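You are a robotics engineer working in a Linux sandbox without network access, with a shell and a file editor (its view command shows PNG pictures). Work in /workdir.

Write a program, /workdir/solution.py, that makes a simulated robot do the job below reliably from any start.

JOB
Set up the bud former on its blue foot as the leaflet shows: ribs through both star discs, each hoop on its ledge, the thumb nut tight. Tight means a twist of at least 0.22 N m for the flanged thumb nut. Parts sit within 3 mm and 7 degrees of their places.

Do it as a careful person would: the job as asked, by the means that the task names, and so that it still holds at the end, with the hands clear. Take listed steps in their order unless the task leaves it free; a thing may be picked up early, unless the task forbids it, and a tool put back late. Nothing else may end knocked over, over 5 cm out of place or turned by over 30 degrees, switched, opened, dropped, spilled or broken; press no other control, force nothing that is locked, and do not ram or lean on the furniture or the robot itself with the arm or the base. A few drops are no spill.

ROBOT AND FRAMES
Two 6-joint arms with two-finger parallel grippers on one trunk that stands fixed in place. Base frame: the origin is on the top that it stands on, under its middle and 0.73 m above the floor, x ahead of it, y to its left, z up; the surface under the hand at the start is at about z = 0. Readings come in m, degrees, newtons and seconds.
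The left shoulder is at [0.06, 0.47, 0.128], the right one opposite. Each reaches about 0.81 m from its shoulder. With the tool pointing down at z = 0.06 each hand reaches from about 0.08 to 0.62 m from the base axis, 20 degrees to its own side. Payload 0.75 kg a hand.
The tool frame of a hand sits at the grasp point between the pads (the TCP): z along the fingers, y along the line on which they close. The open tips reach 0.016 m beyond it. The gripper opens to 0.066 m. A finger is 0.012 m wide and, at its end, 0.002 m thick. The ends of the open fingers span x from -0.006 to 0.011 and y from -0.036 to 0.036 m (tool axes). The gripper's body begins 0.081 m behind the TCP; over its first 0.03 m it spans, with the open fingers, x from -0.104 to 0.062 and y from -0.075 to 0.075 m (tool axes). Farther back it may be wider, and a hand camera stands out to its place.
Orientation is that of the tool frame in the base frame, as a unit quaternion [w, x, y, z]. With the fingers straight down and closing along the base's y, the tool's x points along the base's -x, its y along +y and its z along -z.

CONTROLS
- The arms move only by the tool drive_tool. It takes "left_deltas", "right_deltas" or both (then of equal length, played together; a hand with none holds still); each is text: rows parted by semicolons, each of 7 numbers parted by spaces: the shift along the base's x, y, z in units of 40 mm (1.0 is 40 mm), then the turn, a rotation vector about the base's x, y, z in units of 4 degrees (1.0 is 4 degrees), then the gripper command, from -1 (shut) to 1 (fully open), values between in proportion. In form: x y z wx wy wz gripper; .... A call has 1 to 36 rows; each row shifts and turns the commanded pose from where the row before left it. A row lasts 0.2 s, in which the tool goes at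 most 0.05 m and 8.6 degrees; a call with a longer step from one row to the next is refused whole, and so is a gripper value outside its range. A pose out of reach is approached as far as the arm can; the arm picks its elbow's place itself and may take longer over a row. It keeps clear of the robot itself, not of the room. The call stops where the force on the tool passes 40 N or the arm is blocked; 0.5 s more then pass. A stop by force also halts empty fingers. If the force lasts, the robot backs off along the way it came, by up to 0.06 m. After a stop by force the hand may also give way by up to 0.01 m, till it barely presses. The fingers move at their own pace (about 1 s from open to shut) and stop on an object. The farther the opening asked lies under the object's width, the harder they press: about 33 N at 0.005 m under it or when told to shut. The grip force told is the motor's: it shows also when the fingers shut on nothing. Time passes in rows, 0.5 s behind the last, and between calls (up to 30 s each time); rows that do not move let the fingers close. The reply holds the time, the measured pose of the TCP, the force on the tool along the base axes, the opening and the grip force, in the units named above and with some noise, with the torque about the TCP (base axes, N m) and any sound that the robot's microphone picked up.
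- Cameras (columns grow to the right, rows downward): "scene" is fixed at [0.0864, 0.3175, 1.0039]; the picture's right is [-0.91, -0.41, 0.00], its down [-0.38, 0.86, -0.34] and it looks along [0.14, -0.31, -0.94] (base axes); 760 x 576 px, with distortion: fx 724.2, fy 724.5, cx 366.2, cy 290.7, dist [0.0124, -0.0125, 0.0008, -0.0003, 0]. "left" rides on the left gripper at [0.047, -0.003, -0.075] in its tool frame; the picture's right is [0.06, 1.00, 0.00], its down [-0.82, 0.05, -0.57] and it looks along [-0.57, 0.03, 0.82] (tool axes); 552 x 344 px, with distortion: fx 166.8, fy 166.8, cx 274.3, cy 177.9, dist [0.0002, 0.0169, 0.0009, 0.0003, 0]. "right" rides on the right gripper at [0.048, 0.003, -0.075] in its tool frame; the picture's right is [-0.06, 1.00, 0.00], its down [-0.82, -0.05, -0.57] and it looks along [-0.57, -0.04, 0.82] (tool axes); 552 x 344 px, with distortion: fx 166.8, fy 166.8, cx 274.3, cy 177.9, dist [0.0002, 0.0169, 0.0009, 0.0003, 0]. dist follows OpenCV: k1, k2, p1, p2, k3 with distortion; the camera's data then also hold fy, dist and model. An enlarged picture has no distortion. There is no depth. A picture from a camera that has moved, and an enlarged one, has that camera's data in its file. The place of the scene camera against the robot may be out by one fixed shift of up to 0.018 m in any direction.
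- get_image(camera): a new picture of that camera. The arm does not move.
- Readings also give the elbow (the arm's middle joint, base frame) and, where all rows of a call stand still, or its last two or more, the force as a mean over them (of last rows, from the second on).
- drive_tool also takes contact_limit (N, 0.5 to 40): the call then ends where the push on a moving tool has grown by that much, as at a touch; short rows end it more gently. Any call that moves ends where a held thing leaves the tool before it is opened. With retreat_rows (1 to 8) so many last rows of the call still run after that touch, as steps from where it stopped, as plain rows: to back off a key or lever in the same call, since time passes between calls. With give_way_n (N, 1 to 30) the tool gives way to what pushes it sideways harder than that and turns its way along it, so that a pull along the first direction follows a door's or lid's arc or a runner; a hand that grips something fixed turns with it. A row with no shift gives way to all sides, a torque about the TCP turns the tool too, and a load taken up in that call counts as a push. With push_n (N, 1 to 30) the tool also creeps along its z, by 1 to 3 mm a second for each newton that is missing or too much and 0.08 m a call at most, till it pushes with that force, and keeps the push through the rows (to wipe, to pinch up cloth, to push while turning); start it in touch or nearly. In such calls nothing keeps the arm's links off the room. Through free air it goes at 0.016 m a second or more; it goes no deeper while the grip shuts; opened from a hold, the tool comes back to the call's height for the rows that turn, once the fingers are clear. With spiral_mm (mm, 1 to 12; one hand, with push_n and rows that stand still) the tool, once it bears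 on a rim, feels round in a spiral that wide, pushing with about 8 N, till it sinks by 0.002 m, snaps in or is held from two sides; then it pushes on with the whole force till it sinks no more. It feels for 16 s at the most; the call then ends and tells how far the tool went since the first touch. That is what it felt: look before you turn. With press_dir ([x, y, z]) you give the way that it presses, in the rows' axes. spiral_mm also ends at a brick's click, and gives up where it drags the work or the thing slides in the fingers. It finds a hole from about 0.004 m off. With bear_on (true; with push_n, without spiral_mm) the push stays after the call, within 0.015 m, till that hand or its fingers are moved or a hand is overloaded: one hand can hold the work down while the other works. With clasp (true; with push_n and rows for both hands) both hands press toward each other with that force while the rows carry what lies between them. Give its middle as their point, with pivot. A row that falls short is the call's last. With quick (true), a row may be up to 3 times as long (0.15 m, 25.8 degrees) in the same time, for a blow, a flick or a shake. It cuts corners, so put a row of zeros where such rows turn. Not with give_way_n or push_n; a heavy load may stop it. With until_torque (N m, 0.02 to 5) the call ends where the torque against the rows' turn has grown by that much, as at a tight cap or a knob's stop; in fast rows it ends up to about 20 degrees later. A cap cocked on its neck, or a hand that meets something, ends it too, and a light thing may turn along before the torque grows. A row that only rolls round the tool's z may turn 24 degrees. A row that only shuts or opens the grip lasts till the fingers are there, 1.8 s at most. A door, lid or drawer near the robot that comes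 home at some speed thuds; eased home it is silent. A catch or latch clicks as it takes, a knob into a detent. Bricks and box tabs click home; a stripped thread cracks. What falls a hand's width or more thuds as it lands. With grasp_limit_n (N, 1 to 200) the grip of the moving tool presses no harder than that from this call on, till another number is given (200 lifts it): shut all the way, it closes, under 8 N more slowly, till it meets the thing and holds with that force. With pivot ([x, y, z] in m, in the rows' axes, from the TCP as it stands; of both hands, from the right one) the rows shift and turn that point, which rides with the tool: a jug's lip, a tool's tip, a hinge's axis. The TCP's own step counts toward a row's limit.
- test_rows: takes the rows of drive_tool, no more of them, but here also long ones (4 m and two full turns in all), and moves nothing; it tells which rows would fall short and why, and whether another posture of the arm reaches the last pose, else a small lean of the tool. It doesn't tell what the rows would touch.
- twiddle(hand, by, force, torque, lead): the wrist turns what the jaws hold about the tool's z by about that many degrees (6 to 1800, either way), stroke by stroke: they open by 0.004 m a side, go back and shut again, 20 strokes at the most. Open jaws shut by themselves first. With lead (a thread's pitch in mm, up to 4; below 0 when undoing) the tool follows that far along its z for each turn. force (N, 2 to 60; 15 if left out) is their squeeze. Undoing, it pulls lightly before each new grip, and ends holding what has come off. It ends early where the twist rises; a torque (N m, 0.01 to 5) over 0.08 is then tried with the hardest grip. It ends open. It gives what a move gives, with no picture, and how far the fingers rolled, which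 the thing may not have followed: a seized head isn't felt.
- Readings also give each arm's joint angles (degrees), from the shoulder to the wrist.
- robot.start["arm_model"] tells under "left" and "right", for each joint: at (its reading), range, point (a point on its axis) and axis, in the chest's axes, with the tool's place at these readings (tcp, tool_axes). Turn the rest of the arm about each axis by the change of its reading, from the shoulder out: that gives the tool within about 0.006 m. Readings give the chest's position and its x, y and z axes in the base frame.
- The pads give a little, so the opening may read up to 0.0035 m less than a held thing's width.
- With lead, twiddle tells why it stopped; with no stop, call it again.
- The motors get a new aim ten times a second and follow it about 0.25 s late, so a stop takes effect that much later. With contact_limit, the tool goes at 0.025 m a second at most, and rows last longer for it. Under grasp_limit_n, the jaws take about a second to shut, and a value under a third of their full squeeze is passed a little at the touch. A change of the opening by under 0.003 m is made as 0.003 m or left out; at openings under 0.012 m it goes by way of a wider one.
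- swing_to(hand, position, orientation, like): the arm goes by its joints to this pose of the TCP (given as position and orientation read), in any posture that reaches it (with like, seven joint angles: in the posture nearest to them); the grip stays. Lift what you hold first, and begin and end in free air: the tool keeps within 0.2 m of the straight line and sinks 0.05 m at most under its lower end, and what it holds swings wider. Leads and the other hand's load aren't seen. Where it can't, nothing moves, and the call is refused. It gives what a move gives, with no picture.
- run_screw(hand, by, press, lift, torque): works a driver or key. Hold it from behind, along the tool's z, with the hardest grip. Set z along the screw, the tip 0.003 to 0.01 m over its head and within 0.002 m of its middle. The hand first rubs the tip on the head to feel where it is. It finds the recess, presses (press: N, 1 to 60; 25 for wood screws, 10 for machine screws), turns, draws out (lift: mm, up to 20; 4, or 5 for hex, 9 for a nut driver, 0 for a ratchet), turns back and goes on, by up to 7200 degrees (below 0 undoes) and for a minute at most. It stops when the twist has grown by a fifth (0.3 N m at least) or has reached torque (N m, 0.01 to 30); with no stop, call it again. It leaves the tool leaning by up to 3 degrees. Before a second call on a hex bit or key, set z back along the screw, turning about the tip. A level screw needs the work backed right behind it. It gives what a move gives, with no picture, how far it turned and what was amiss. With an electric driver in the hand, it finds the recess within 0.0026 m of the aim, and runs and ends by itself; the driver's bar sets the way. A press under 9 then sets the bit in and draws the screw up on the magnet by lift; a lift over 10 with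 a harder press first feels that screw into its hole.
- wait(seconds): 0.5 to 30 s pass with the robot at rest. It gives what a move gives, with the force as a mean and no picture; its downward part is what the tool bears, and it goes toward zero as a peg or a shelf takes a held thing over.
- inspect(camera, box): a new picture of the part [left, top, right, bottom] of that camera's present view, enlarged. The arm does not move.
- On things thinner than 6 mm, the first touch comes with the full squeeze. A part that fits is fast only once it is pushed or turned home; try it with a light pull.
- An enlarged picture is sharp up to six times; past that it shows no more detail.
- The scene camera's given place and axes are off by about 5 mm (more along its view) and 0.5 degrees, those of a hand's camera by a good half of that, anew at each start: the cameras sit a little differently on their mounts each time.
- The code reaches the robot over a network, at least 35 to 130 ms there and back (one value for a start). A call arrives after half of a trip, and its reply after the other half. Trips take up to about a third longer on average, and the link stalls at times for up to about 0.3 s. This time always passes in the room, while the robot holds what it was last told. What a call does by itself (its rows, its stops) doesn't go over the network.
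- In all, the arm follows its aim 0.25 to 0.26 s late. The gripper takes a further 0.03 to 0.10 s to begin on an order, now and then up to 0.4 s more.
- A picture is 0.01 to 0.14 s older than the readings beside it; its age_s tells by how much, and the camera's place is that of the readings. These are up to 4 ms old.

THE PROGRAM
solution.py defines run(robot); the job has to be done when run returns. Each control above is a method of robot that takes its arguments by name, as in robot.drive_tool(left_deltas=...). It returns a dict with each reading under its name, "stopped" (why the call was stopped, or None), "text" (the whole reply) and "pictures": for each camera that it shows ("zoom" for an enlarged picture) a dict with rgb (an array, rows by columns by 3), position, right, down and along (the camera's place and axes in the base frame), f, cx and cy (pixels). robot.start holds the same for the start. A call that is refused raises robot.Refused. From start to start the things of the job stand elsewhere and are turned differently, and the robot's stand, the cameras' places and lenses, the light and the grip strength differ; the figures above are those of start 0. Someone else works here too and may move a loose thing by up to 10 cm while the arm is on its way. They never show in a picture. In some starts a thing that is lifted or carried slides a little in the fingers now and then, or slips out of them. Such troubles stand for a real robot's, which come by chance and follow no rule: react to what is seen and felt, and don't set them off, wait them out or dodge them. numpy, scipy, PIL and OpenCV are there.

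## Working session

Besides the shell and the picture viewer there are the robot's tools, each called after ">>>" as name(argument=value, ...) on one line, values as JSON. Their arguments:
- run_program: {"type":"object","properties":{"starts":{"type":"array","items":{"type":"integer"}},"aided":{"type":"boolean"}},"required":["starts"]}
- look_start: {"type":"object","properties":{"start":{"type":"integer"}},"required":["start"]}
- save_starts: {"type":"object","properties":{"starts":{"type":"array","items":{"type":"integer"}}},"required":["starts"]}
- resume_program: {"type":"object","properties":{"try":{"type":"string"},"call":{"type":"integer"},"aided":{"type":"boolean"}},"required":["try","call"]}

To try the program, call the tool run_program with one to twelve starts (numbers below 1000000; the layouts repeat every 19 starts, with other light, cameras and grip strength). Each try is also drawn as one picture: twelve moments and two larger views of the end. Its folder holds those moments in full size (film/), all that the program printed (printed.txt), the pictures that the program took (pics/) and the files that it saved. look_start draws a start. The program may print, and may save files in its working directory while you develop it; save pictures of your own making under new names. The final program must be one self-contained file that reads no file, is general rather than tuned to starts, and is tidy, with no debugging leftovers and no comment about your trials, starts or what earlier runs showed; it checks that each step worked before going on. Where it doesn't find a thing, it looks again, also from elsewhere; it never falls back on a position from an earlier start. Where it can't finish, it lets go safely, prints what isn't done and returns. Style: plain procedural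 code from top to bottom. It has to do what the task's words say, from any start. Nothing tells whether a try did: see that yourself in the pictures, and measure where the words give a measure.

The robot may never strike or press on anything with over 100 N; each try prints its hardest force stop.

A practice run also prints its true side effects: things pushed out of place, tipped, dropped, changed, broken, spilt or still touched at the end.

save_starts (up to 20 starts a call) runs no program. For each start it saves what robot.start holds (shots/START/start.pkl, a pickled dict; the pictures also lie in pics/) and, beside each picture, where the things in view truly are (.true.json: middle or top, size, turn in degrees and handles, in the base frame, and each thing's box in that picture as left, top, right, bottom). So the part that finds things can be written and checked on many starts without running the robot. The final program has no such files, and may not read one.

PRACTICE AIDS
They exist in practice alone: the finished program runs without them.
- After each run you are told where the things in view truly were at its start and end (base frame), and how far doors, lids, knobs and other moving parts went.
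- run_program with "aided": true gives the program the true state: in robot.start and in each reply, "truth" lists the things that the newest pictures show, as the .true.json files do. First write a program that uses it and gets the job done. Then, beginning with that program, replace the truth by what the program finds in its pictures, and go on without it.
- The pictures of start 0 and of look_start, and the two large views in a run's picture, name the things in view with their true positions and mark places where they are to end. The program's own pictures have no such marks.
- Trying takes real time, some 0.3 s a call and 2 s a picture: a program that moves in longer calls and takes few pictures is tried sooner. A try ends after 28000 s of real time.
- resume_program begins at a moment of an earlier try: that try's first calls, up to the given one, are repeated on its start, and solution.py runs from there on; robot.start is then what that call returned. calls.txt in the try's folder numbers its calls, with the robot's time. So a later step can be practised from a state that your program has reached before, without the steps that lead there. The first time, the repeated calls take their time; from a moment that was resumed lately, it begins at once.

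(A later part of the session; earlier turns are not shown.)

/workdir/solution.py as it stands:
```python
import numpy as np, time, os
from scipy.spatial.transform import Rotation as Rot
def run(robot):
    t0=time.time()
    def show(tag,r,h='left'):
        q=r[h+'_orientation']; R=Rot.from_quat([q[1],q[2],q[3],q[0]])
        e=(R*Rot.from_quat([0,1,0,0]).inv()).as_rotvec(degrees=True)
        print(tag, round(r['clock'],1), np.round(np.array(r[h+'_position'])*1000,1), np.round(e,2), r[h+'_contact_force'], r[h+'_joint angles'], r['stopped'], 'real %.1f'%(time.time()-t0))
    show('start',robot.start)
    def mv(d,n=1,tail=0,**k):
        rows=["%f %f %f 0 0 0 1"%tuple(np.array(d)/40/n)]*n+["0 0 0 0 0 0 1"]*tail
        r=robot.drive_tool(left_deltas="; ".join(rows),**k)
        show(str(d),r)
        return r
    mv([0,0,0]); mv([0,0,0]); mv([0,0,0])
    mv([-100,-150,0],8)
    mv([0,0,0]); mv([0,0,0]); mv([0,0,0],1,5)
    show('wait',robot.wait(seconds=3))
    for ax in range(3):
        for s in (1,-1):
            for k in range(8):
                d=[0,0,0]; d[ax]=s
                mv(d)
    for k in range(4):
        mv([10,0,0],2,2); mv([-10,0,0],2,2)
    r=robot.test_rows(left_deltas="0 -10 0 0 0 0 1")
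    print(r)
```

View /workdir/v/a.png

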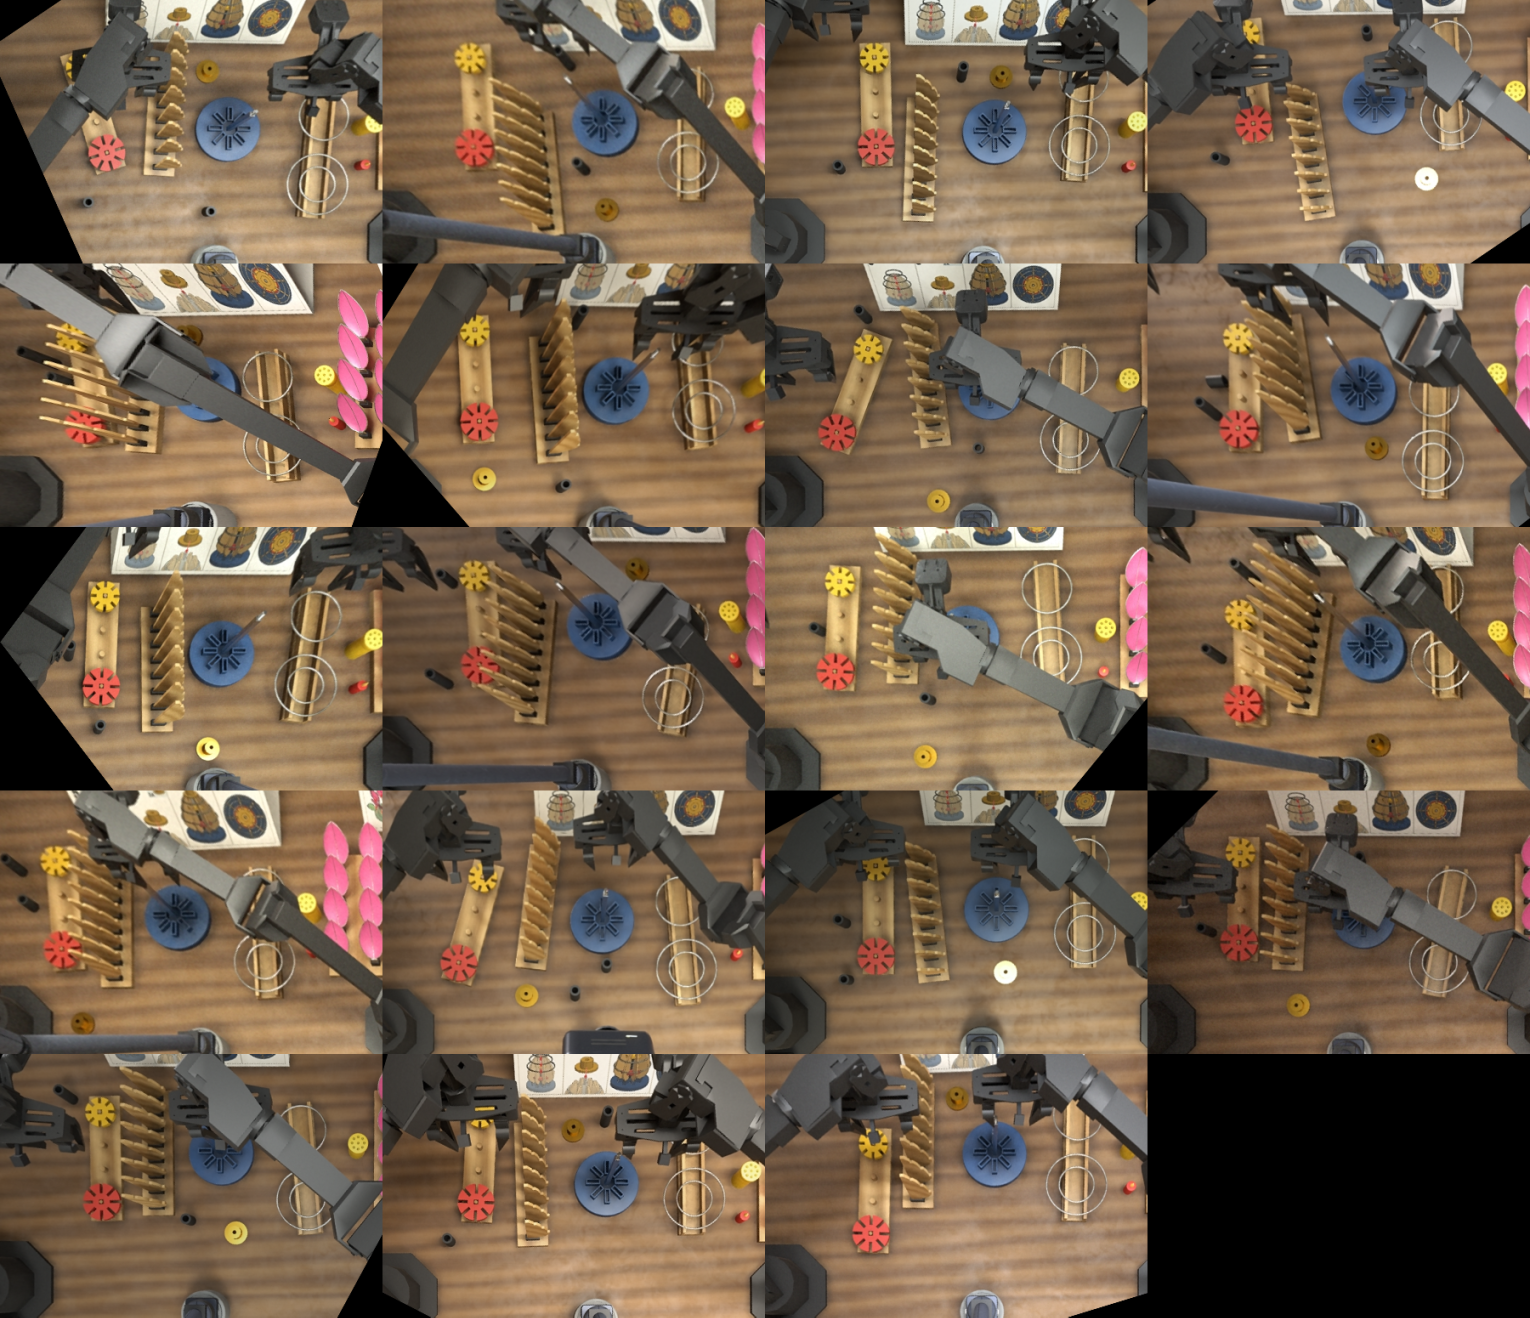

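```bash
cd /workdir; cat > lib0.py <<'EOF'
import numpy as np, time, pickle
from scipy.spatial.transform import Rotation as Rot
LOG=open('log.txt','w')
def log(*a):
    print(*a,file=LOG,flush=True)
S={}
def quatR(q): return Rot.from_quat([q[1],q[2],q[3],q[0]]).as_matrix()
def toolR(yaw,lean=0,side=0):
    # yaw: azimuth of the tool's -x when upright; lean>0 tips the fingers toward that azimuth
    return (Rot.from_euler('z',yaw,degrees=True)*Rot.from_euler('x',side,degrees=True)*Rot.from_euler('y',180-lean,degrees=True)).as_matrix()
def init(robot):
    S['robot']=robot; S['r']=dict(robot.start); S['shots']=[]
    for h in('left','right'):
        S[h]=dict(p=np.array(robot.start[h+'_position']),R=quatR(robot.start[h+'_orientation']),g=1.0)
def read(h): return np.array(S['r'][h+'_position']),quatR(S['r'][h+'_orientation'])
def go(h,p=None,R=None,g=None,step=0.025,tail=1,**k):
    c=S[h]; p=c['p'] if p is None else np.array(p,float); R=c['R'] if R is None else R
    if g is not None: c['g']=g
    d=p-c['p']; w=Rot.from_matrix(R@c['R'].T).as_rotvec(degrees=True)
    n=int(max(1,np.ceil(np.linalg.norm(d)/step),np.ceil(np.linalg.norm(w)/7)))
    rows=["%f %f %f %f %f %f %f"%(*(d/n/0.04),*(w/n/4),c['g'])]*n+["0 0 0 0 0 0 %f"%c['g']]*tail
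    for i in range(0,len(rows),36):
        r=S['robot'].drive_tool(**{h+'_deltas':"; ".join(rows[i:i+36])},**k); S['r'].update(r)
        if r['stopped']: log('STOP',r['text']); break
    c['p']=p;c['R']=R
    pp,RR=read(h)
    log('go',h,p.round(4),'err',((pp-p)*1000).round(1),Rot.from_matrix(RR@R.T).as_rotvec(degrees=True).round(1),r[h+'_joint angles'])
    return r
def proj(p,X):
    d=np.asarray(X,float)-p['position']; z=d@p['along']; x=d@p['right']/z; y=d@p['down']/z
    if 'dist' in p:
        k1,k2,p1,p2,k3=p['dist']; r2=x*x+y*y; s=1+k1*r2+k2*r2*r2
        x,y=x*s+2*p1*x*y+p2*(r2+2*x*x), y*s+p1*(r2+2*y*y)+2*p2*x*y
    return np.stack([p['f']*x+p['cx'],p.get('fy',p['f'])*y+p['cy']],-1)
def keep(tag,cam,p):
    S['shots'].append(dict(tag=tag,cam=cam,pic=p,r={k:v for k,v in S['r'].items() if k not in('pictures','text')}))
    return p
def full(cam,tag=''):
    r=S['robot'].get_image(camera=cam); S['full',cam]=r['pictures'][cam]
    return keep(tag,cam,r['pictures'][cam])
def campose(cam):
    s=S['robot'].start; p=dict(s['pictures'][cam])
    if cam=='scene': return p
    p0,R0=np.array(s[cam+'_position']),quatR(s[cam+'_orientation']); p1,R1=read(cam); D=R1@R0.T
    p['position']=p1+D@(p['position']-p0)
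    for k in('right','down','along'): p[k]=D@p[k]
    return p
def zoom(cam,X,rad,tag=''):
    p=campose(cam); uv=proj(p,X); H,W=p['rgb'].shape[:2]
    s=max(rad/((np.array(X)-p['position'])@p['along'])*p['f'],H/12)
    box=[int(max(0,uv[0]-s*W/H)),int(max(0,uv[1]-s)),int(min(W,uv[0]+s*W/H)),int(min(H,uv[1]+s))]
    r=S['robot'].inspect(camera=cam,box=box)
    log('zoom',len(S['shots']),tag,cam,box)
    return keep(tag,cam,r['pictures']['zoom'])
def save(): pickle.dump(S['shots'],open('shots.pkl','wb'))
def lookfrom(h,eye,X,yaw=None,roll=0):
    # put the hand's camera at eye, looking at X
    a=np.array(X,float)-eye; a/=np.linalg.norm(a)
    az=np.degrees(np.arctan2(a[1],a[0])) if yaw is None else yaw
    R=toolR(az,np.degrees(np.arccos(-a[2]))-34.8+roll)
    return go(h,np.array(eye)-R@np.array([0.047,0,-0.075]),R)
EOF
cat > exp.py <<'EOF'
def run(robot):
    init(robot)
    p0=np.array(robot.start['left_position'])
    for z in (0.1,0.14,0.18):
        for D in (0.52,0.54,0.55,0.56,0.57,0.58):
            p=np.array([0.06+D*np.cos(-1.1),0.47+D*np.sin(-1.1),z]); d=(p-p0)/0.04
            if D==0.52 and z==0.1: go('right',[0.25,-0.3,0.28])
            log(z,D,robot.test_rows(left_deltas="%f %f %f 0 0 0 1"%tuple(d))['text'])
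    F=np.array([0.312,-0.04,0.02])
    go('left',[0.30,0.30,0.27])
    for az,tilt,dist in ((60,30,0.32),(20,35,0.30),(100,45,0.30),(60,60,0.28)):
        a=np.array([np.cos(np.radians(az))*np.sin(np.radians(tilt)),np.sin(np.radians(az))*np.sin(np.radians(tilt)),-np.cos(np.radians(tilt))])
        lookfrom('right',F+[0,0,0.05]-a*dist,F+[0,0,0.05],roll=-8)
        full('right','foot'); zoom('right',F,0.075,'foot'); zoom('right',F+[0,0,0.135],0.02,'tip'); zoom('right',F+[0,0,0.06],0.12,'footrod')
    zoom('scene',F+[0,0,0.05],0.08,'foot')
    # fingers seen by the other hand
    go('right',[0.25,-0.25,0.28],toolR(60,20))
    T=np.array([0.25,0.02,0.30])
    go('left',T,toolR(0,0))
    lookfrom('right',T+[0,-0.22,0.06],T+[0,0,0.04],roll=-15)
    for yaw in (0,-90):
        go('left',T,toolR(yaw,0),tail=2)
        full('right','finger'); zoom('right',T+[0,0,0.025],0.05,'finger'); zoom('right',T+[0,0,0.09],0.13,'hand')
    go('left',g=-0.7,tail=5); zoom('right',T+[0,0,0.025],0.05,'finger')
    full('left','own'); zoom('left',read('left')[0]+[0,0,-0.005],0.02,'own')
    go('left',g=1,tail=5)
    full('left','own')
    save()
EOF
cat lib0.py exp.py > solution.py
```

```text
(no output)
```

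>>> run_program(starts=[2])

```text
start 2: the program ran to its end; ended at 35 s after 58 calls; force stops 0; side effects: none; picture: runs/004_start2/film.png
truly, at the start (base frame, m): plywood rib middle [0.129, 0.134, 0.082], turned -92.0 degrees; plywood rib middle [0.165, 0.133, 0.082], turned -92.0 degrees; plywood rib middle [0.201, 0.132, 0.082], turned -92.0 degrees; plywood rib middle [0.237, 0.131, 0.082], turned -92.0 degrees; plywood rib middle [0.273, 0.13, 0.082], turned -92.0 degrees; plywood rib middle [0.309, 0.129, 0.082], turned -92.0 degrees; plywood rib middle [0.345, 0.128, 0.082], turned -92.0 degrees; plywood rib middle [0.381, 0.127, 0.082], turned -92.0 degrees; short sleeve middle [0.233, 0.332, 0.018], turned -118.0 degrees; wide star disc middle [0.278, 0.245, 0.028], turned -179.0 degrees; long sleeve middle [0.453, 0.047, 0.026], turned 33.0 degrees; narrow star disc middle [0.483, 0.25, 0.028], turned -179.0 degrees; large former hoop middle [0.284, -0.223, 0.03], turned 176.0 degrees; middle former hoop middle [0.441, -0.233, 0.03], turned 176.0 degrees; small former hoop middle [0.284, -0.223, 0.03], turned 176.0 degrees; flanged thumb nut middle [0.454, -0.048, 0.01], turned -89.0 degrees
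truly, at the end (base frame, m): plywood rib middle [0.129, 0.134, 0.082], turned -92.0 degrees; plywood rib middle [0.165, 0.133, 0.082], turned -92.0 degrees; plywood rib middle [0.201, 0.132, 0.082], turned -92.0 degrees; plywood rib middle [0.237, 0.131, 0.082], turned -92.0 degrees; plywood rib middle [0.273, 0.13, 0.082], turned -92.0 degrees; plywood rib middle [0.309, 0.129, 0.082], turned -92.0 degrees; plywood rib middle [0.345, 0.128, 0.082], turned -92.0 degrees; plywood rib middle [0.381, 0.127, 0.082], turned -92.0 degrees; short sleeve middle [0.233, 0.332, 0.018], turned -118.0 degrees; wide star disc middle [0.278, 0.245, 0.028], turned -179.0 degrees; long sleeve middle [0.453, 0.047, 0.026], turned 33.0 degrees; narrow star disc middle [0.483, 0.25, 0.028], turned -179.0 degrees; large former hoop middle [0.284, -0.223, 0.03], turned 176.0 degrees; middle former hoop middle [0.441, -0.233, 0.03], turned 176.0 degrees; small former hoop middle [0.284, -0.223, 0.03], turned 176.0 degrees; flanged thumb nut middle [0.454, -0.048, 0.01], turned -89.0 degrees
```

```bash
cd /workdir; ls runs/004*; cat runs/004*/log.txt | cut -c1-250
```

```text
calls.txt
film
film.png
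log.txt
pics
printed.txt
shots.pkl
solution.py
go right [ 0.25 -0.3   0.28] err [1.6 2.  3.3] [ 0.1  0.1 -0. ] [41.8, -18.0, 0.0, 98.1, 0.2, 100.4, 41.7]
0.1 0.52 every row is in reach
0.1 0.54 every row is in reach
0.1 0.55 every row is in reach
0.1 0.56 every row is in reach
0.1 0.57 every row is in reach
0.1 0.58 every row is in reach
0.14 0.52 every row is in reach
0.14 0.54 every row is in reach
0.14 0.55 every row is in reach
0.14 0.56 every row is in reach
0.14 0.57 left hand would fall short: row 1 (row 1: the arm is stretched; short by 0.004 m and 0.0 degrees; no clear posture reaches the last pose from here; it does with the tool turned by [-11.0, -11.0, 0.0] degrees about the base axes)
0.14 0.58 left hand would fall short: row 1 (row 1: the arm is stretched; short by 0.021 m and 0.0 degrees; no clear posture reaches the last pose from here; it does with the tool turned by [-30.0, 0.0, 0.0] degrees about the base axes)
0.18 0.52 every row is in reach
0.18 0.54 every row is in reach
0.18 0.55 every row is in reach
0.18 0.56 left hand would fall short: row 1 (row 1: the arm is stretched; short by 0.015 m and 0.0 degrees; no clear posture reaches the last pose from here; it does with the tool turned by [-30.0, 0.0, 0.0] degrees about the base axes)
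0.18 0.57 left hand would fall short: row 1 (row 1: the arm is stretched; short by 0.031 m and 0.0 degrees; no clear posture reaches the last pose from here; it does with the tool turned by [-30.0, 0.0, 0.0] degrees about the base axes)
0.18 0.58 left hand would fall short: row 1 (row 1: the arm is stretched; short by 0.046 m and 0.0 degrees; no clear posture reaches the last pose from here; it does with the tool turned by [-30.0, 0.0, 0.0] degrees about the base axes)
go left [0.3  0.3  0.27] err [ 3.1 -2.   0.3] [ 0.2  0.1 -0. ] [35.2, -10.7, 0.0, 93.8, 0.1, 97.7, 35.1]
go right [ 0.2466 -0.1533  0.2636] err [ 0.5 -1.4  5.5] [ 0.3  0.9 -0.6] [58.9, 11.1, 0.0, 68.8, 0.8, 113.0, -0.5]
zoom 1 foot right [223, 155, 332, 222]
zoom 2 tip right [234, 200, 326, 258]
zoom 3 footrod right [176, 139, 381, 266]
go right [ 0.1845 -0.0864  0.2351] err [-0.5 -1.4  7.7] [ 0.7 -0.5  0.2] [69.1, 11.6, 0.0, 72.5, 5.8, 100.4, 49.7]
zoom 5 foot right [220, 148, 335, 219]
zoom 6 tip right [234, 204, 326, 261]
zoom 7 footrod right [170, 133, 387, 268]
go right [ 0.3402 -0.1998  0.209 ] err [-0.2 -0.9 -4. ] [-1.1  2.5 -0. ] [42.5, 6.6, 0.0, 86.2, 2.6, 88.7, -57.5]
zoom 9 foot right [214, 149, 334, 224]
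zoom 10 tip right [232, 221, 324, 278]
zoom 11 footrod right [163, 138, 388, 278]
go right [ 0.2243 -0.1919  0.1523] err [-0.6 -3.2  1.3] [-0.4  1.6  0.3] [58.1, -15.4, 0.0, 122.4, 2.1, 57.0, -3.0]
zoom 13 foot right [212, 140, 341, 220]
zoom 14 tip right [235, 229, 327, 287]
zoom 15 footrod right [161, 135, 395, 282]
zoom 16 foot scene [319, 182, 445, 278]
go right [ 0.25 -0.25  0.28] err [-0.4 -1.   0.8] [-0.5  1.7  0.3] [44.9, -24.2, 0.0, 105.7, 6.1, 80.7, -15.2]
go left [0.25 0.02 0.3 ] err [ 1.7 12.3  0.7] [ 0.1 -0.9 -0.2] [66.7, 38.1, 0.0, 16.6, -1.0, 125.1, 65.9]
go right [ 0.25   -0.1185  0.3255] err [-0.9 -5.   2.5] [-0.4  1.5  0.5] [50.2, -9.5, 0.0, 88.2, 23.3, 75.5, -40.6]
go left [0.25 0.02 0.3 ] err [ 1.3 11.8  0.9] [ 0.1 -0.9 -0.2] [66.8, 38.7, 0.0, 15.5, -1.0, 125.6, 65.9]
zoom 18 finger right [217, 172, 337, 247]
zoom 19 hand right [107, 156, 453, 344]
go left [0.25 0.02 0.3 ] err [  2.6   7.6 -14.2] [1.  1.5 0.3] [66.1, 39.1, 0.0, 18.3, 1.1, 124.2, -23.1]
zoom 21 finger right [217, 171, 337, 246]
zoom 22 hand right [107, 155, 453, 344]
go left [0.25 0.02 0.3 ] err [ 1.5 10.  -0.4] [-0.9  0.7  0.2] [66.0, 39.2, 0.0, 14.7, 1.3, 125.6, -23.1]
zoom 23 finger right [217, 171, 337, 245]
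zoom 25 own left [215, 127, 331, 199]
go left [0.25 0.02 0.3 ] err [ 2.   9.  -0.6] [-1.   0.8  0.2] [66.0, 39.4, 0.0, 14.4, 1.3, 125.6, -23.1]
```

```bash
cd /workdir; cat > sm.py <<'EOF'
import sys,pickle,glob
from PIL import Image, ImageDraw
run=glob.glob('runs/%03d_*'%int(sys.argv[1]))[0]; cols=int(sys.argv[2]); sc=float(sys.argv[3])
S=pickle.load(open(run+'/shots.pkl','rb'))
ims=[]
for k in sys.argv[4:]:
    i=Image.fromarray(S[int(k)]['pic']['rgb']); i=i.resize((int(i.width*sc),int(i.height*sc)),Image.LANCZOS)
    ImageDraw.Draw(i).text((3,3),k+' '+S[int(k)]['tag'],fill=(0,255,0)); ims.append(i)
w=max(i.width for i in ims);h=max(i.height for i in ims)
g=Image.new('RGB',(w*cols,h*((len(ims)+cols-1)//cols)))
for k,i in enumerate(ims): g.paste(i,((k%cols)*w,(k//cols)*h))
g.save('v/a.png'); print(g.size)
EOF
python3 sm.py 4 3 1 1 2 3 13 14 15 18 19 21 22 24 25
```

```text
(1656, 1388)
```

View /workdir/v/a.png

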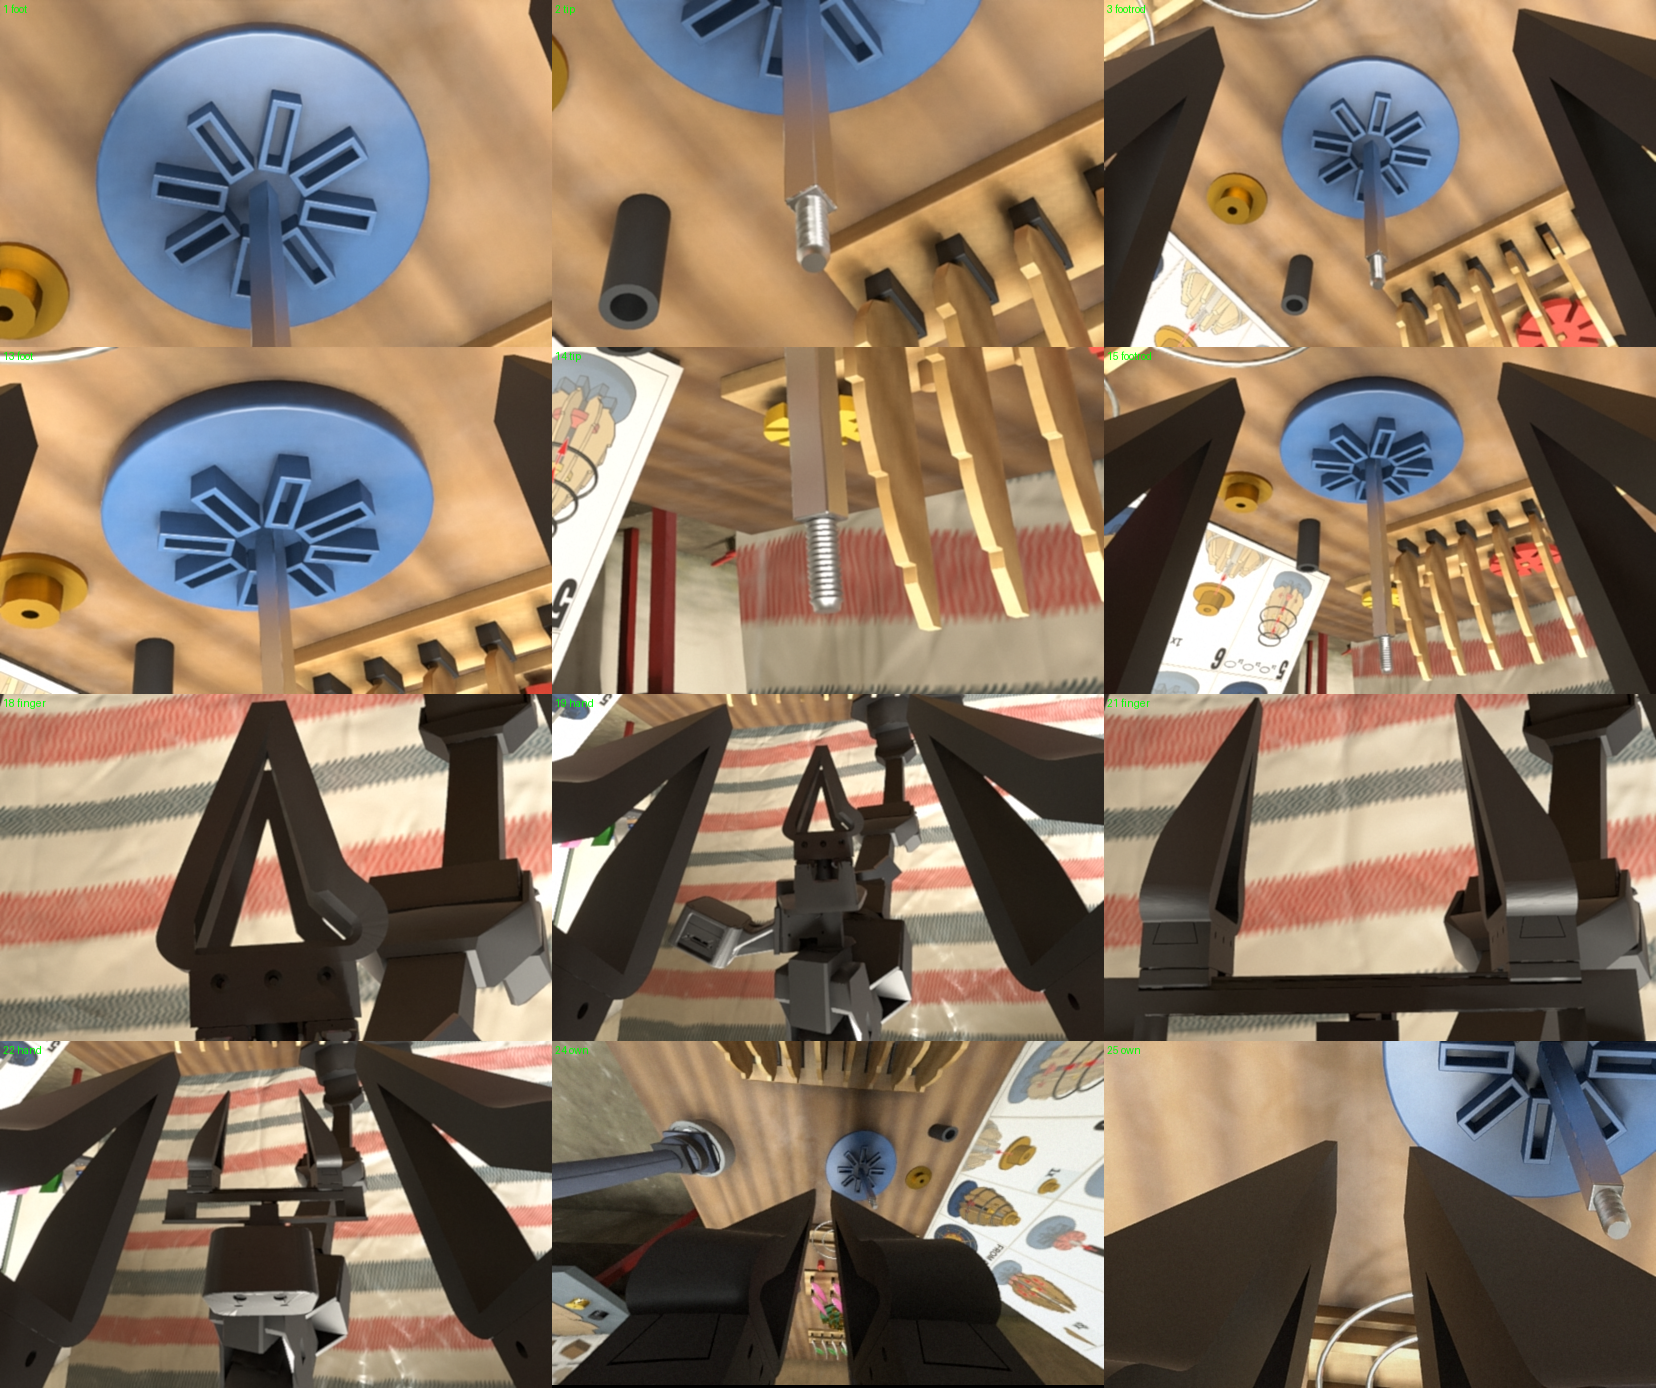

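```bash
cd /workdir; mkdir -p src; cat > src/a_geo.py <<'EOF'
import cv2
import numpy as np
from scipy.spatial import ConvexHull
from scipy.spatial.transform import Rotation

# Lengths are in millimetres and angles in degrees. A pose is a 4 x 4 matrix.

X, Y, Z = np.eye(3)


# ---------------------------------------------------------------- poses

def pose(shift=(0, 0, 0), turn=(0, 0, 0)):
    T = np.eye(4)
    T[:3, :3] = Rotation.from_rotvec(np.array(turn, float), degrees=True).as_matrix()
    T[:3, 3] = shift
    return T


def spin(angle):
    return pose(turn=(0, 0, angle))


def inv(T):
    return np.linalg.inv(T)


def apply(T, points):
    return np.asarray(points, float) @ T[:3, :3].T + T[:3, 3]


def turn_of(T):
    return Rotation.from_matrix(T[:3, :3]).as_rotvec(degrees=True)


def norm(v):
    return np.linalg.norm(v, axis=-1)


def unit(v):
    return v / np.maximum(norm(v), 1e-9)[..., None]


def azimuth(v):
    return np.degrees(np.arctan2(v[1], v[0]))


def heading(angle):
    return np.array([np.cos(np.radians(angle)), np.sin(np.radians(angle)), 0.0])


def wrap(angle, period=360):
    return (angle + period / 2) % period - period / 2


def tilt_of(T):
    return np.degrees(np.arccos(np.clip(T[2, 2], -1, 1)))


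def nudged(T, step):
    """T shifted by step[:3] and turned about its own origin by step[3:], in the outer frame's axes."""
    N = pose(turn=step[3:]) @ T
    N[:3, 3] = T[:3, 3] + step[:3]
    return N


def gap(A, B):
    """The step that nudges pose A onto pose B."""
    return np.r_[B[:3, 3] - A[:3, 3], turn_of(B @ inv(A))]


# ---------------------------------------------------------------- shapes

def prism(outline, z0, z1):
    return np.array([[x, y, z] for z in (z0, z1) for x, y in outline], float)


def block(x0, x1, y0, y1, z0, z1):
    return prism([(x0, y0), (x1, y0), (x1, y1), (x0, y1)], z0, z1)


def circle(radius, sides=48, start=0):
    return [radius * heading(start + 360 * k / sides)[:2] for k in range(sides)]


def tube(inner, outer, z0, z1, sides=24):
    a, b = circle(inner, sides), circle(outer, sides)
    return [prism([a[k - 1], b[k - 1], b[k], a[k]], z0, z1) for k in range(sides)]


def around(pieces, count):
    return [apply(spin(360 * k / count), p) for k in range(count) for p in pieces]


def shape(pieces, spacing=1.5):
    """A rigid body made of convex pieces: their bounding planes and points along the body's edges."""
    planes, rows, first = [], [], 0
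    for index, corners in enumerate(pieces):
        hull = ConvexHull(corners)
        planes.append(hull.equations[np.unique(hull.equations.round(4) + 0.0, axis=0, return_index=True)[1]])
        for face, neighbours in enumerate(hull.neighbors):
            for k, other in enumerate(neighbours):
                n1, n2 = hull.equations[face, :3], hull.equations[other, :3]
                if other > face and n1 @ n2 < 0.9995:
                    i, j = np.delete(hull.simplices[face], k)
                    count = max(1, round(norm(corners[j] - corners[i]) / spacing))
                    rows += [[index, first + i, first + j, (m + 0.5) / count, *n1, *n2] for m in range(count)]
        first += len(corners)
    rows, corners = np.array(rows), np.vstack(pieces)
    a, b = corners[rows[:, 1].astype(int)], corners[rows[:, 2].astype(int)]
    points = a + (b - a) * rows[:, 3:4]
    free = np.ones(len(rows), bool)
    for index, p in enumerate(planes):
        free &= ((points @ p[:, :3].T + p[:, 3]).max(1) > 0.02) | (rows[:, 0] == index)
    return dict(planes=planes, points=points[free], along=unit(b - a)[free], n1=rows[free, 4:7], n2=rows[free, 7:10],
                corners=corners, rows=rows[free])


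def hidden(points, eye, bodies):
    """Which points one of the (shape, pose) bodies hides from the eye."""
    out = np.zeros(len(points), bool)
    for body, T in bodies:
        e, p = apply(inv(T), eye), apply(inv(T), points)
        for planes in body["planes"]:
            near = planes[:, :3] @ e + planes[:, 3] + 0.1
            far = p @ planes[:, :3].T + planes[:, 3] + 0.1
            cross = near / np.where(np.abs(near - far) < 1e-9, 1e-9, near - far)
            enter = np.where(near > 0, np.where(far < 0, cross, 2), 0).max(1)
            leave = np.where((near <= 0) & (far > 0), cross, 1).min(1)
            out |= enter < leave
    return out
EOF
cat > src/b_fit.py <<'EOF'


# ---------------------------------------------------------------- fitting shapes to pictures

def make_view(picture):
    """A picture with its camera's pose and its colour gradients."""
    T = np.eye(4)
    axes = np.stack([picture["right"], picture["down"], picture["along"]], 1)
    T[:3, :3] = Rotation.from_matrix(axes).as_matrix()
    T[:3, 3] = np.array(picture["position"]) * 1000
    rgb = np.ascontiguousarray(picture["rgb"])
    soft = cv2.GaussianBlur(np.sqrt(rgb.astype(np.float32) + 8) * 16, (0, 0), 0.9)
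    slopes = np.dstack([cv2.Sobel(soft, -1, 1, 0, scale=0.125), cv2.Sobel(soft, -1, 0, 1, scale=0.125)])
    return dict(T=T, rgb=rgb, slopes=slopes, f=np.array([picture["f"], picture.get("fy", picture["f"])]),
                centre=np.array([picture["cx"], picture["cy"]]), dist=picture.get("dist"))


def project(view, points):
    p = apply(inv(view["T"]), points)
    xy = p[..., :2] / np.maximum(p[..., 2:], 1e-3)
    if view["dist"] is not None:
        k1, k2, p1, p2, _ = view["dist"]
        xy = np.clip(xy, -3, 3)
        x, y, r2 = xy[..., 0], xy[..., 1], (xy ** 2).sum(-1)
        s = 1 + k1 * r2 + k2 * r2 ** 2
        xy = np.stack([x * s + 2 * p1 * x * y + p2 * (r2 + 2 * x * x), y * s + p1 * (r2 + 2 * y * y) + 2 * p2 * x * y], -1)
    return xy * view["f"] + view["centre"]


def in_frame(view, uv, margin=3):
    size = np.array(view["rgb"].shape[1::-1])
    return ((uv >= margin) & (uv < size - margin)).all(-1)


def sample(image, uv):
    uv = uv.astype(np.float32)
    return cv2.remap(image, uv[..., 0], uv[..., 1], cv2.INTER_LINEAR, borderMode=cv2.BORDER_CONSTANT)


def edge_strength(view, uv, normal):
    """How sharply the colour changes along the normals, less a share of its change across them."""
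    gx, gy = sample(view["slopes"][..., :3], uv), sample(view["slopes"][..., 3:], uv)
    nx, ny = normal[..., :1], normal[..., 1:]
    return np.maximum(norm(gx * nx + gy * ny) - 0.7 * norm(gx * ny - gy * nx), 0)


def seen_edges(view, bodies, others=(), most=900):
    """Points and directions along those edges of the (shape, pose) bodies that the view should show."""
    eye, points, along = view["T"][:3, 3], [], []
    for body, T in bodies:
        ray = unit(apply(inv(T), eye) - body["points"])
        f1, f2 = (ray * body["n1"]).sum(1) > 0, (ray * body["n2"]).sum(1) > 0
        sharp = (body["n1"] * body["n2"]).sum(1) < 0.7
        keep = ((f1 != f2) | (sharp & f1)) & (np.abs((ray * body["along"]).sum(1)) < 0.97)
        points.append(apply(T, body["points"][keep]))
        along.append(body["along"][keep] @ T[:3, :3].T)
    points, along = np.vstack(points), np.vstack(along)
    keep = np.flatnonzero(in_frame(view, project(view, points)))
    keep = np.random.default_rng(0).permutation(keep)[:2 * most]
    keep = keep[~hidden(points[keep], eye, [*bodies, *others])][:most]
    return points[keep], along[keep]


def edge_normals(view, points, along):
    uv = project(view, points)
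    d = unit(project(view, points + 0.2 * along) - uv)
    return uv, np.stack([-d[..., 1], d[..., 0]], -1)


def edge_offsets(view, uv, normal, reach):
    """For each point, how many pixels along its normal the likeliest edge lies, and how plain it is."""
    steps = np.arange(-np.ceil(reach) - 1, np.ceil(reach) + 1.1, 0.5)
    s = edge_strength(view, uv[:, None] + normal[:, None] * steps[:, None], normal[:, None])
    left, mid, right = s[:, :-2], s[:, 1:-1], s[:, 2:]
    plain = mid / (mid + 3.0) * ((mid >= left) & (mid > right) & (mid > 0.8))
    best = (plain * np.exp(-0.5 * (steps[1:-1] / (0.7 * reach)) ** 2)).argmax(1)
    k = np.arange(len(uv)), best
    fine = 0.25 * (right[k] - left[k]) / np.maximum(2 * mid[k] - left[k] - right[k], 1e-6)
    return steps[1:-1][best] + np.clip(fine, -0.25, 0.25), plain[k]


def fit(views, parts, T, spread, others=(), reaches=(8, 5, 3, 2), prior=None):
    """Refine the pose T of a group of (shape, pose within the group) parts on the edges in the views.

    spread is the doubt about the prior pose, as six numbers or as a covariance. Returns the pose, the share of
    the expected edges that the pictures bear out, and the covariance that is left.
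    """
    prior = T if prior is None else prior
    spread = np.array(spread, float)
    trust = np.diag(spread ** -2.0) if spread.ndim == 1 else np.linalg.inv(spread)
    info, share = trust, 0.0
    for stage, reach in enumerate(reaches):
        if stage in (0, 2):
            edges = [seen_edges(v, [(b, T @ P) for b, P in parts], [*others, *v.get("fingers", ())]) for v in views]
            edges = [(v, apply(inv(T), p), a @ T[:3, :3]) for v, (p, a) in zip(views, edges) if len(p) >= 8]
        if not edges:
            break
        for _ in range(3):
            rows, offsets, plains = [], [], []
            for view, local, along in edges:
                points = apply(T, local)
                uv, normal = edge_normals(view, points, along @ T[:3, :3].T)
                offset, plain = edge_offsets(view, uv, normal, reach)
                slope = np.stack([((project(view, points + 0.05 * e) - uv) * normal).sum(1) * 20 for e in (X, Y, Z)], 1)
                rows.append(np.hstack([slope, np.radians(np.cross(points - T[:3, 3], slope))]))
                offsets.append(offset)
                plains.append(plain)
            J, offset, plain = np.vstack(rows), np.concatenate(offsets), np.concatenate(plains)
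            step = np.zeros(6)
            for _ in range(4):
                miss = offset - J @ step
                weight = plain / (1 + (miss / (0.35 * reach)) ** 2) ** 2 * min(1, 150 / len(plain))
                info = trust + J.T @ (J * weight[:, None])
                step = np.linalg.solve(info, J.T @ (weight * offset) + trust @ gap(T, prior))
            T = nudged(T, step)
            share = np.mean((plain > 0.25) & (np.abs(miss) < 1.2))
    return T, share, np.linalg.inv(info)


def edge_maps(view, blur):
    """Edge strength for each of eight directions, spread over a few pixels."""
    if ("maps", blur) not in view:
        gx, gy, maps = view["slopes"][..., :3], view["slopes"][..., 3:], []
        for k in range(8):
            nx, ny = heading(22.5 * k)[:2].astype(np.float32)
            s = np.maximum(norm(gx * nx + gy * ny) - 1.5 * norm(gx * ny - gy * nx), 0)
            s = cv2.GaussianBlur(s / (s + 5), (0, 0), blur)
            maps.append(s - cv2.GaussianBlur(s, (0, 0), 4 * blur))
        view["maps", blur] = np.array(maps)
    return view["maps", blur]


def slide(view, parts, poses, reach, others=(), blur=1.5, keep=3):
    """Slide the parts' outline over the picture by up to reach pixels, for each pose; the best few results."""
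    maps, reach, found = edge_maps(view, blur), int(reach), []
    padded = np.pad(maps, ((0, 0), (reach, reach), (reach, reach)))
    for T in poses:
        points, along = seen_edges(view, [(b, T @ P) for b, P in parts], [*others, *view.get("fingers", ())], 300)
        if len(points) < 8:
            continue
        uv, normal = edge_normals(view, points, along)
        kinds = np.round(np.degrees(np.arctan2(normal[:, 1], normal[:, 0])) / 22.5).astype(int) % 8
        score = sum(padded[k, v:v + 2 * reach + 1, u:u + 2 * reach + 1] for k, (u, v) in zip(kinds, uv.round().astype(int)))
        score = score / len(points)
        depth = np.median(apply(inv(view["T"]), points)[:, 2])
        peaks = np.argwhere(score == cv2.dilate(score, np.ones((7, 7), np.uint8)))
        for v, u in peaks[np.argsort(-score[tuple(peaks.T)])[:keep]]:
            shift = view["T"][:3, :2] @ ((np.array([u, v]) - reach) / view["f"] * depth)
            found.append((score[v, u], pose(shift) @ T))
    return [T for _, T in sorted(found, key=lambda f: -f[0])[:keep]]


def match(view, parts, poses, reach, spread, others=(), keep=3):
    """Search round the poses and refine the best few; the one that the picture bears out best."""
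    fits = [fit([view], parts, T, spread, others, (6, 4, 3, 2), min(poses, key=lambda P: norm(gap(P, T))))
            for T in slide(view, parts, poses, reach, others, keep=keep)]
    return max(fits, key=lambda f: f[1], default=(poses[0], 0.0, np.diag(np.full(6, 1e4))))
EOF
cat > dev.py <<'EOF'
import pickle,glob,sys,time
for f in ('a_geo','b_fit'): exec(open(f'/workdir/src/{f}.py').read())
np.set_printoptions(precision=2,suppress=True,linewidth=170)
def shots(n): return pickle.load(open(glob.glob('/workdir/runs/%03d_*'%n)[0]+'/shots.pkl','rb'))
def overlay(view,bodies,others=(),sc=2,col=(0,255,0),im=None,text=''):
    if im is None: im=cv2.resize(view['rgb'],None,fx=sc,fy=sc,interpolation=cv2.INTER_CUBIC)
    p,a=seen_edges(view,bodies,others,3000)
    for u,v in (project(view,p)+0.5)*sc-0.5: cv2.circle(im,(int(u*16),int(v*16)),12,col,-1,cv2.LINE_AA,4)
    if text: cv2.putText(im,text,(4,14),0,0.5,(255,255,0),1,cv2.LINE_AA)
    return im
def show(ims,cols=2,name='a'):
    h=max(i.shape[0] for i in ims);w=max(i.shape[1] for i in ims)
    g=np.zeros((h*((len(ims)+cols-1)//cols),w*cols,3),np.uint8)
    for k,i in enumerate(ims): g[(k//cols)*h:(k//cols)*h+i.shape[0],(k%cols)*w:(k%cols)*w+i.shape[1]]=i
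    cv2.imwrite(f'/workdir/v/{name}.png',g[...,::-1])
def back(view,uv,z):
    d=view['T'][:3,:3]@np.r_[(np.array(uv)-view['centre'])/view['f'],1]; e=view['T'][:3,3]
    return e+d*(z-e[2])/d[2]
def fit_params(make,par,items,free,reaches=(5,3,2,2),spread=(20,20,20,5,5,5),verbose=True):
    """items: list of [views, T]; each has its own pose."""
    from scipy.optimize import least_squares
    par=dict(par)
    for reach in reaches:
        body=shape(make(par)); obs=[]
        for it in items:
            it[1],sh,_=fit(it[0],[(body,np.eye(4))],it[1],spread,reaches=(reach,))
            for v in it[0]:
                p,a=seen_edges(v,[(body,it[1])],v.get('fingers',()),1500)
                if len(p)<5: continue
                loc=apply(inv(it[1]),p)
                from scipy.spatial import cKDTree
                idx=cKDTree(body['points']).query(loc)[1]
                uv,n=edge_normals(v,p,a); off,pl=edge_offsets(v,uv,n,reach); k=pl>0.25
                obs.append((it,v,body['rows'][idx[k]],(uv+n*off[:,None])[k],n[k],pl[k]))
        def res(x):
            q=dict(par); q.update(zip(free,x)); C=np.vstack(make(q)); out=[]
            for it,v,r,uv,n,w in obs:
                j=[i is it for i in items].index(True)
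                T=nudged(it[1],x[len(free)+6*j:len(free)+6*j+6])
                a,b=C[r[:,1].astype(int)],C[r[:,2].astype(int)]
                out.append(((project(v,apply(T,a+(b-a)*r[:,3:4]))-uv)*n).sum(1)*w)
            return np.concatenate(out+[x[len(free):]*0.02,(x[:len(free)]-[par[k] for k in free])*0.05])
        s=least_squares(res,np.r_[[par[k] for k in free],np.zeros(6*len(items))],loss='cauchy',f_scale=0.5,max_nfev=12,diff_step=None)
        par.update(zip(free,s.x))
        for j,it in enumerate(items): it[1]=nudged(it[1],s.x[len(free)+6*j:len(free)+6*j+6])
        if verbose: print(reach,'med',np.median(abs(s.fun)).round(3),{k:round(float(v),2) for k,v in par.items()})
    return par
EOF
cat > t2.py <<'EOF'
from dev import *
S=shots(4)
import json
from PIL import Image
j=json.load(open('runs/002_start2/pics/008_zoom.json')); j['rgb']=np.array(Image.open('runs/002_start2/pics/008_zoom.png').convert('RGB'))
v=make_view(j)
c=(back(v,(115,288),14)+back(v,(622,288),14))/2
print(c,norm(back(v,(115,288),14)-back(v,(622,288),14)))
for uv in [(281,404),(318,418),(366,323),(327,308),(296,400),(315,407),(350,327),(333,319)]: 
    p=back(v,uv,24)-c; print(uv,p,norm(p[:2]),azimuth(p))
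for z in (140,150,160,170): print(z,back(v,(387,46),z)-c,back(v,(387,88),z)-c)
EOF
python3 t2.py
```

```text
[306.09 -40.97  14.  ] 148.812079693939
(281, 404) [-27.8   38.42  10.  ] 47.42272064028227 125.89222144612349
(318, 418) [-35.62  30.05  10.  ] 46.60135867081564 139.84579007921067
(366, 323) [-13.45   6.42  10.  ] 14.905403236872736 154.46792603279306
(327, 308) [-5.04 15.26 10.  ] 16.071738362381783 108.29151907228497
(296, 400) [-28.22  33.95  10.  ] 44.146100256807294 129.73361015608378
(315, 407) [-32.18  29.63  10.  ] 43.745333749741356 137.36406533964444
(350, 327) [-12.93  11.2   10.  ] 17.108702305465258 139.09581183548644
(333, 319) [-8.85 14.89 10.  ] 17.317968209483613 120.72799851222558
140 [ 16.09  -7.71 126.  ] [  4.93  -3.26 126.  ]
150 [ 11.78  -5.63 136.  ] [  0.75  -1.24 136.  ]
160 [  7.47  -3.55 146.  ] [ -3.43   0.79 146.  ]
170 [  3.16  -1.48 156.  ] [ -7.6    2.81 156.  ]
```

```bash
cd /workdir; cat > t2.py <<'EOF'
from dev import *
S=shots(4)
import json
from PIL import Image
def make(p):
    R,h,r0,r1,w,t,hs,a,zs,rt,zt,ch=[p[k] for k in 'R h r0 r1 w t hs a zs rt zt ch'.split()]
    sock=[block(r0-t,r1+t,w,w+t,h,h+hs),block(r0-t,r1+t,-w-t,-w,h,h+hs),block(r0-t,r0,-w,w,h,h+hs),block(r1,r1+t,-w,w,h,h+hs)]
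    tip=np.vstack([prism(circle(rt,24),zs,zt-ch),prism(circle(rt-ch,24),zt,zt)[:24]])
    return [prism(circle(R,72),0,h),block(-a,a,-a,a,h,zs),tip]+around(sock,8)
par=dict(R=75,h=14,r0=17,r1=43.5,w=3.3,t=2.5,hs=10,a=5,zs=152,rt=4,zt=175,ch=1.2)
body=shape(make(par)); print(len(body['points']))
vs=[make_view(S[k]['pic']) for k in (1,3,5,7,9,11,13,15,16)]
items=[];ims=[]
for g in ((1,2,3),(5,6,7),(9,10,11),(13,14,15),(16,)):
    vv=[make_view(S[k]['pic']) for k in g]
    t=time.time()
    T,sh,C=match(vv[-1],[(body,np.eye(4))],[pose((308,-41,0),(0,0,a)) for a in (-6,-2,2)],30,(20,20,20,5,5,5))
    T,sh2,C=fit(vv,[(body,np.eye(4))],T,(20,20,20,5,5,5))
    print(g,T[:3,3],turn_of(T),sh,sh2,time.time()-t)
    items.append([vv,T])
par=fit_params(make,par,items,[k for k in par if k!='R'],reaches=(10,6,4,3,2,2))
body=shape(make(par))
for vv,T in items: print(T[:3,3],turn_of(T))
show([overlay(items[i][0][j],[(body,items[i][1])],sc=1.5) for i,j in ((0,0),(3,0),(3,1),(2,1))])
pickle.dump(items,open('v/items.pkl','wb'))
EOF
python3 t2.py
```

```text
3076
(1, 2, 3) [325.57 -33.68   0.76] [-2.23  0.12 -0.39] 0.6833333333333333 0.6352094794752433 0.5499823093414307
(5, 6, 7) [326.65 -33.35   0.62] [-1.06 -0.41  2.01] 0.6766666666666666 0.6628597533120146 0.5164821147918701
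(9, 10, 11) [321.77 -31.42  -3.29] [-1.07 -0.36  0.37] 0.6633333333333333 0.601427115188583 0.49523425102233887
(13, 14, 15) [322.39 -30.45   2.02] [ 1.14 -1.26 -0.58] 0.6255555555555555 0.5416238437821171 0.5435194969177246
(16,) [307.87 -41.29  -0.3 ] [ 0.38  0.41 -2.55] 0.5255555555555556 0.5533333333333333 0.7222888469696045
10 med 0.544 {'R': 75.0, 'h': 14.41, 'r0': 18.3, 'r1': 46.7, 'w': 3.92, 't': 1.95, 'hs': 11.85, 'a': 4.85, 'zs': 153.46, 'rt': 3.88, 'zt': 175.47, 'ch': 0.43}
6 med 0.311 {'R': 75.0, 'h': 14.36, 'r0': 19.56, 'r1': 46.73, 'w': 3.52, 't': 2.71, 'hs': 13.19, 'a': 4.83, 'zs': 153.51, 'rt': 3.91, 'zt': 174.89, 'ch': -0.58}
4 med 0.288 {'R': 75.0, 'h': 14.37, 'r0': 19.66, 'r1': 46.65, 'w': 3.44, 't': 2.84, 'hs': 13.38, 'a': 4.82, 'zs': 153.7, 'rt': 3.81, 'zt': 175.11, 'ch': -0.35}
3 med 0.28 {'R': 75.0, 'h': 14.36, 'r0': 19.67, 'r1': 46.65, 'w': 3.44, 't': 2.85, 'hs': 13.39, 'a': 4.82, 'zs': 153.71, 'rt': 3.81, 'zt': 175.15, 'ch': -0.31}
2 med 0.272 {'R': 75.0, 'h': 14.34, 'r0': 19.68, 'r1': 46.65, 'w': 3.43, 't': 2.87, 'hs': 13.41, 'a': 4.82, 'zs': 153.69, 'rt': 3.91, 'zt': 175.43, 'ch': -0.08}
2 med 0.269 {'R': 75.0, 'h': 14.36, 'r0': 19.68, 'r1': 46.65, 'w': 3.43, 't': 2.87, 'hs': 13.41, 'a': 4.82, 'zs': 153.71, 'rt': 3.93, 'zt': 175.47, 'ch': -0.05}
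[326.14 -32.97  -2.06] [-0.93 -0.63 -0.08]
[326.99 -33.23  -0.38] [-0.87 -0.82  0.07]
[321.71 -31.03  -4.  ] [-0.95 -0.36  0.17]
[323.26 -29.9   -1.63] [-0.81 -0.54  0.31]
[307.67 -41.12   0.02] [ 0.49  0.62 -0.19]
```

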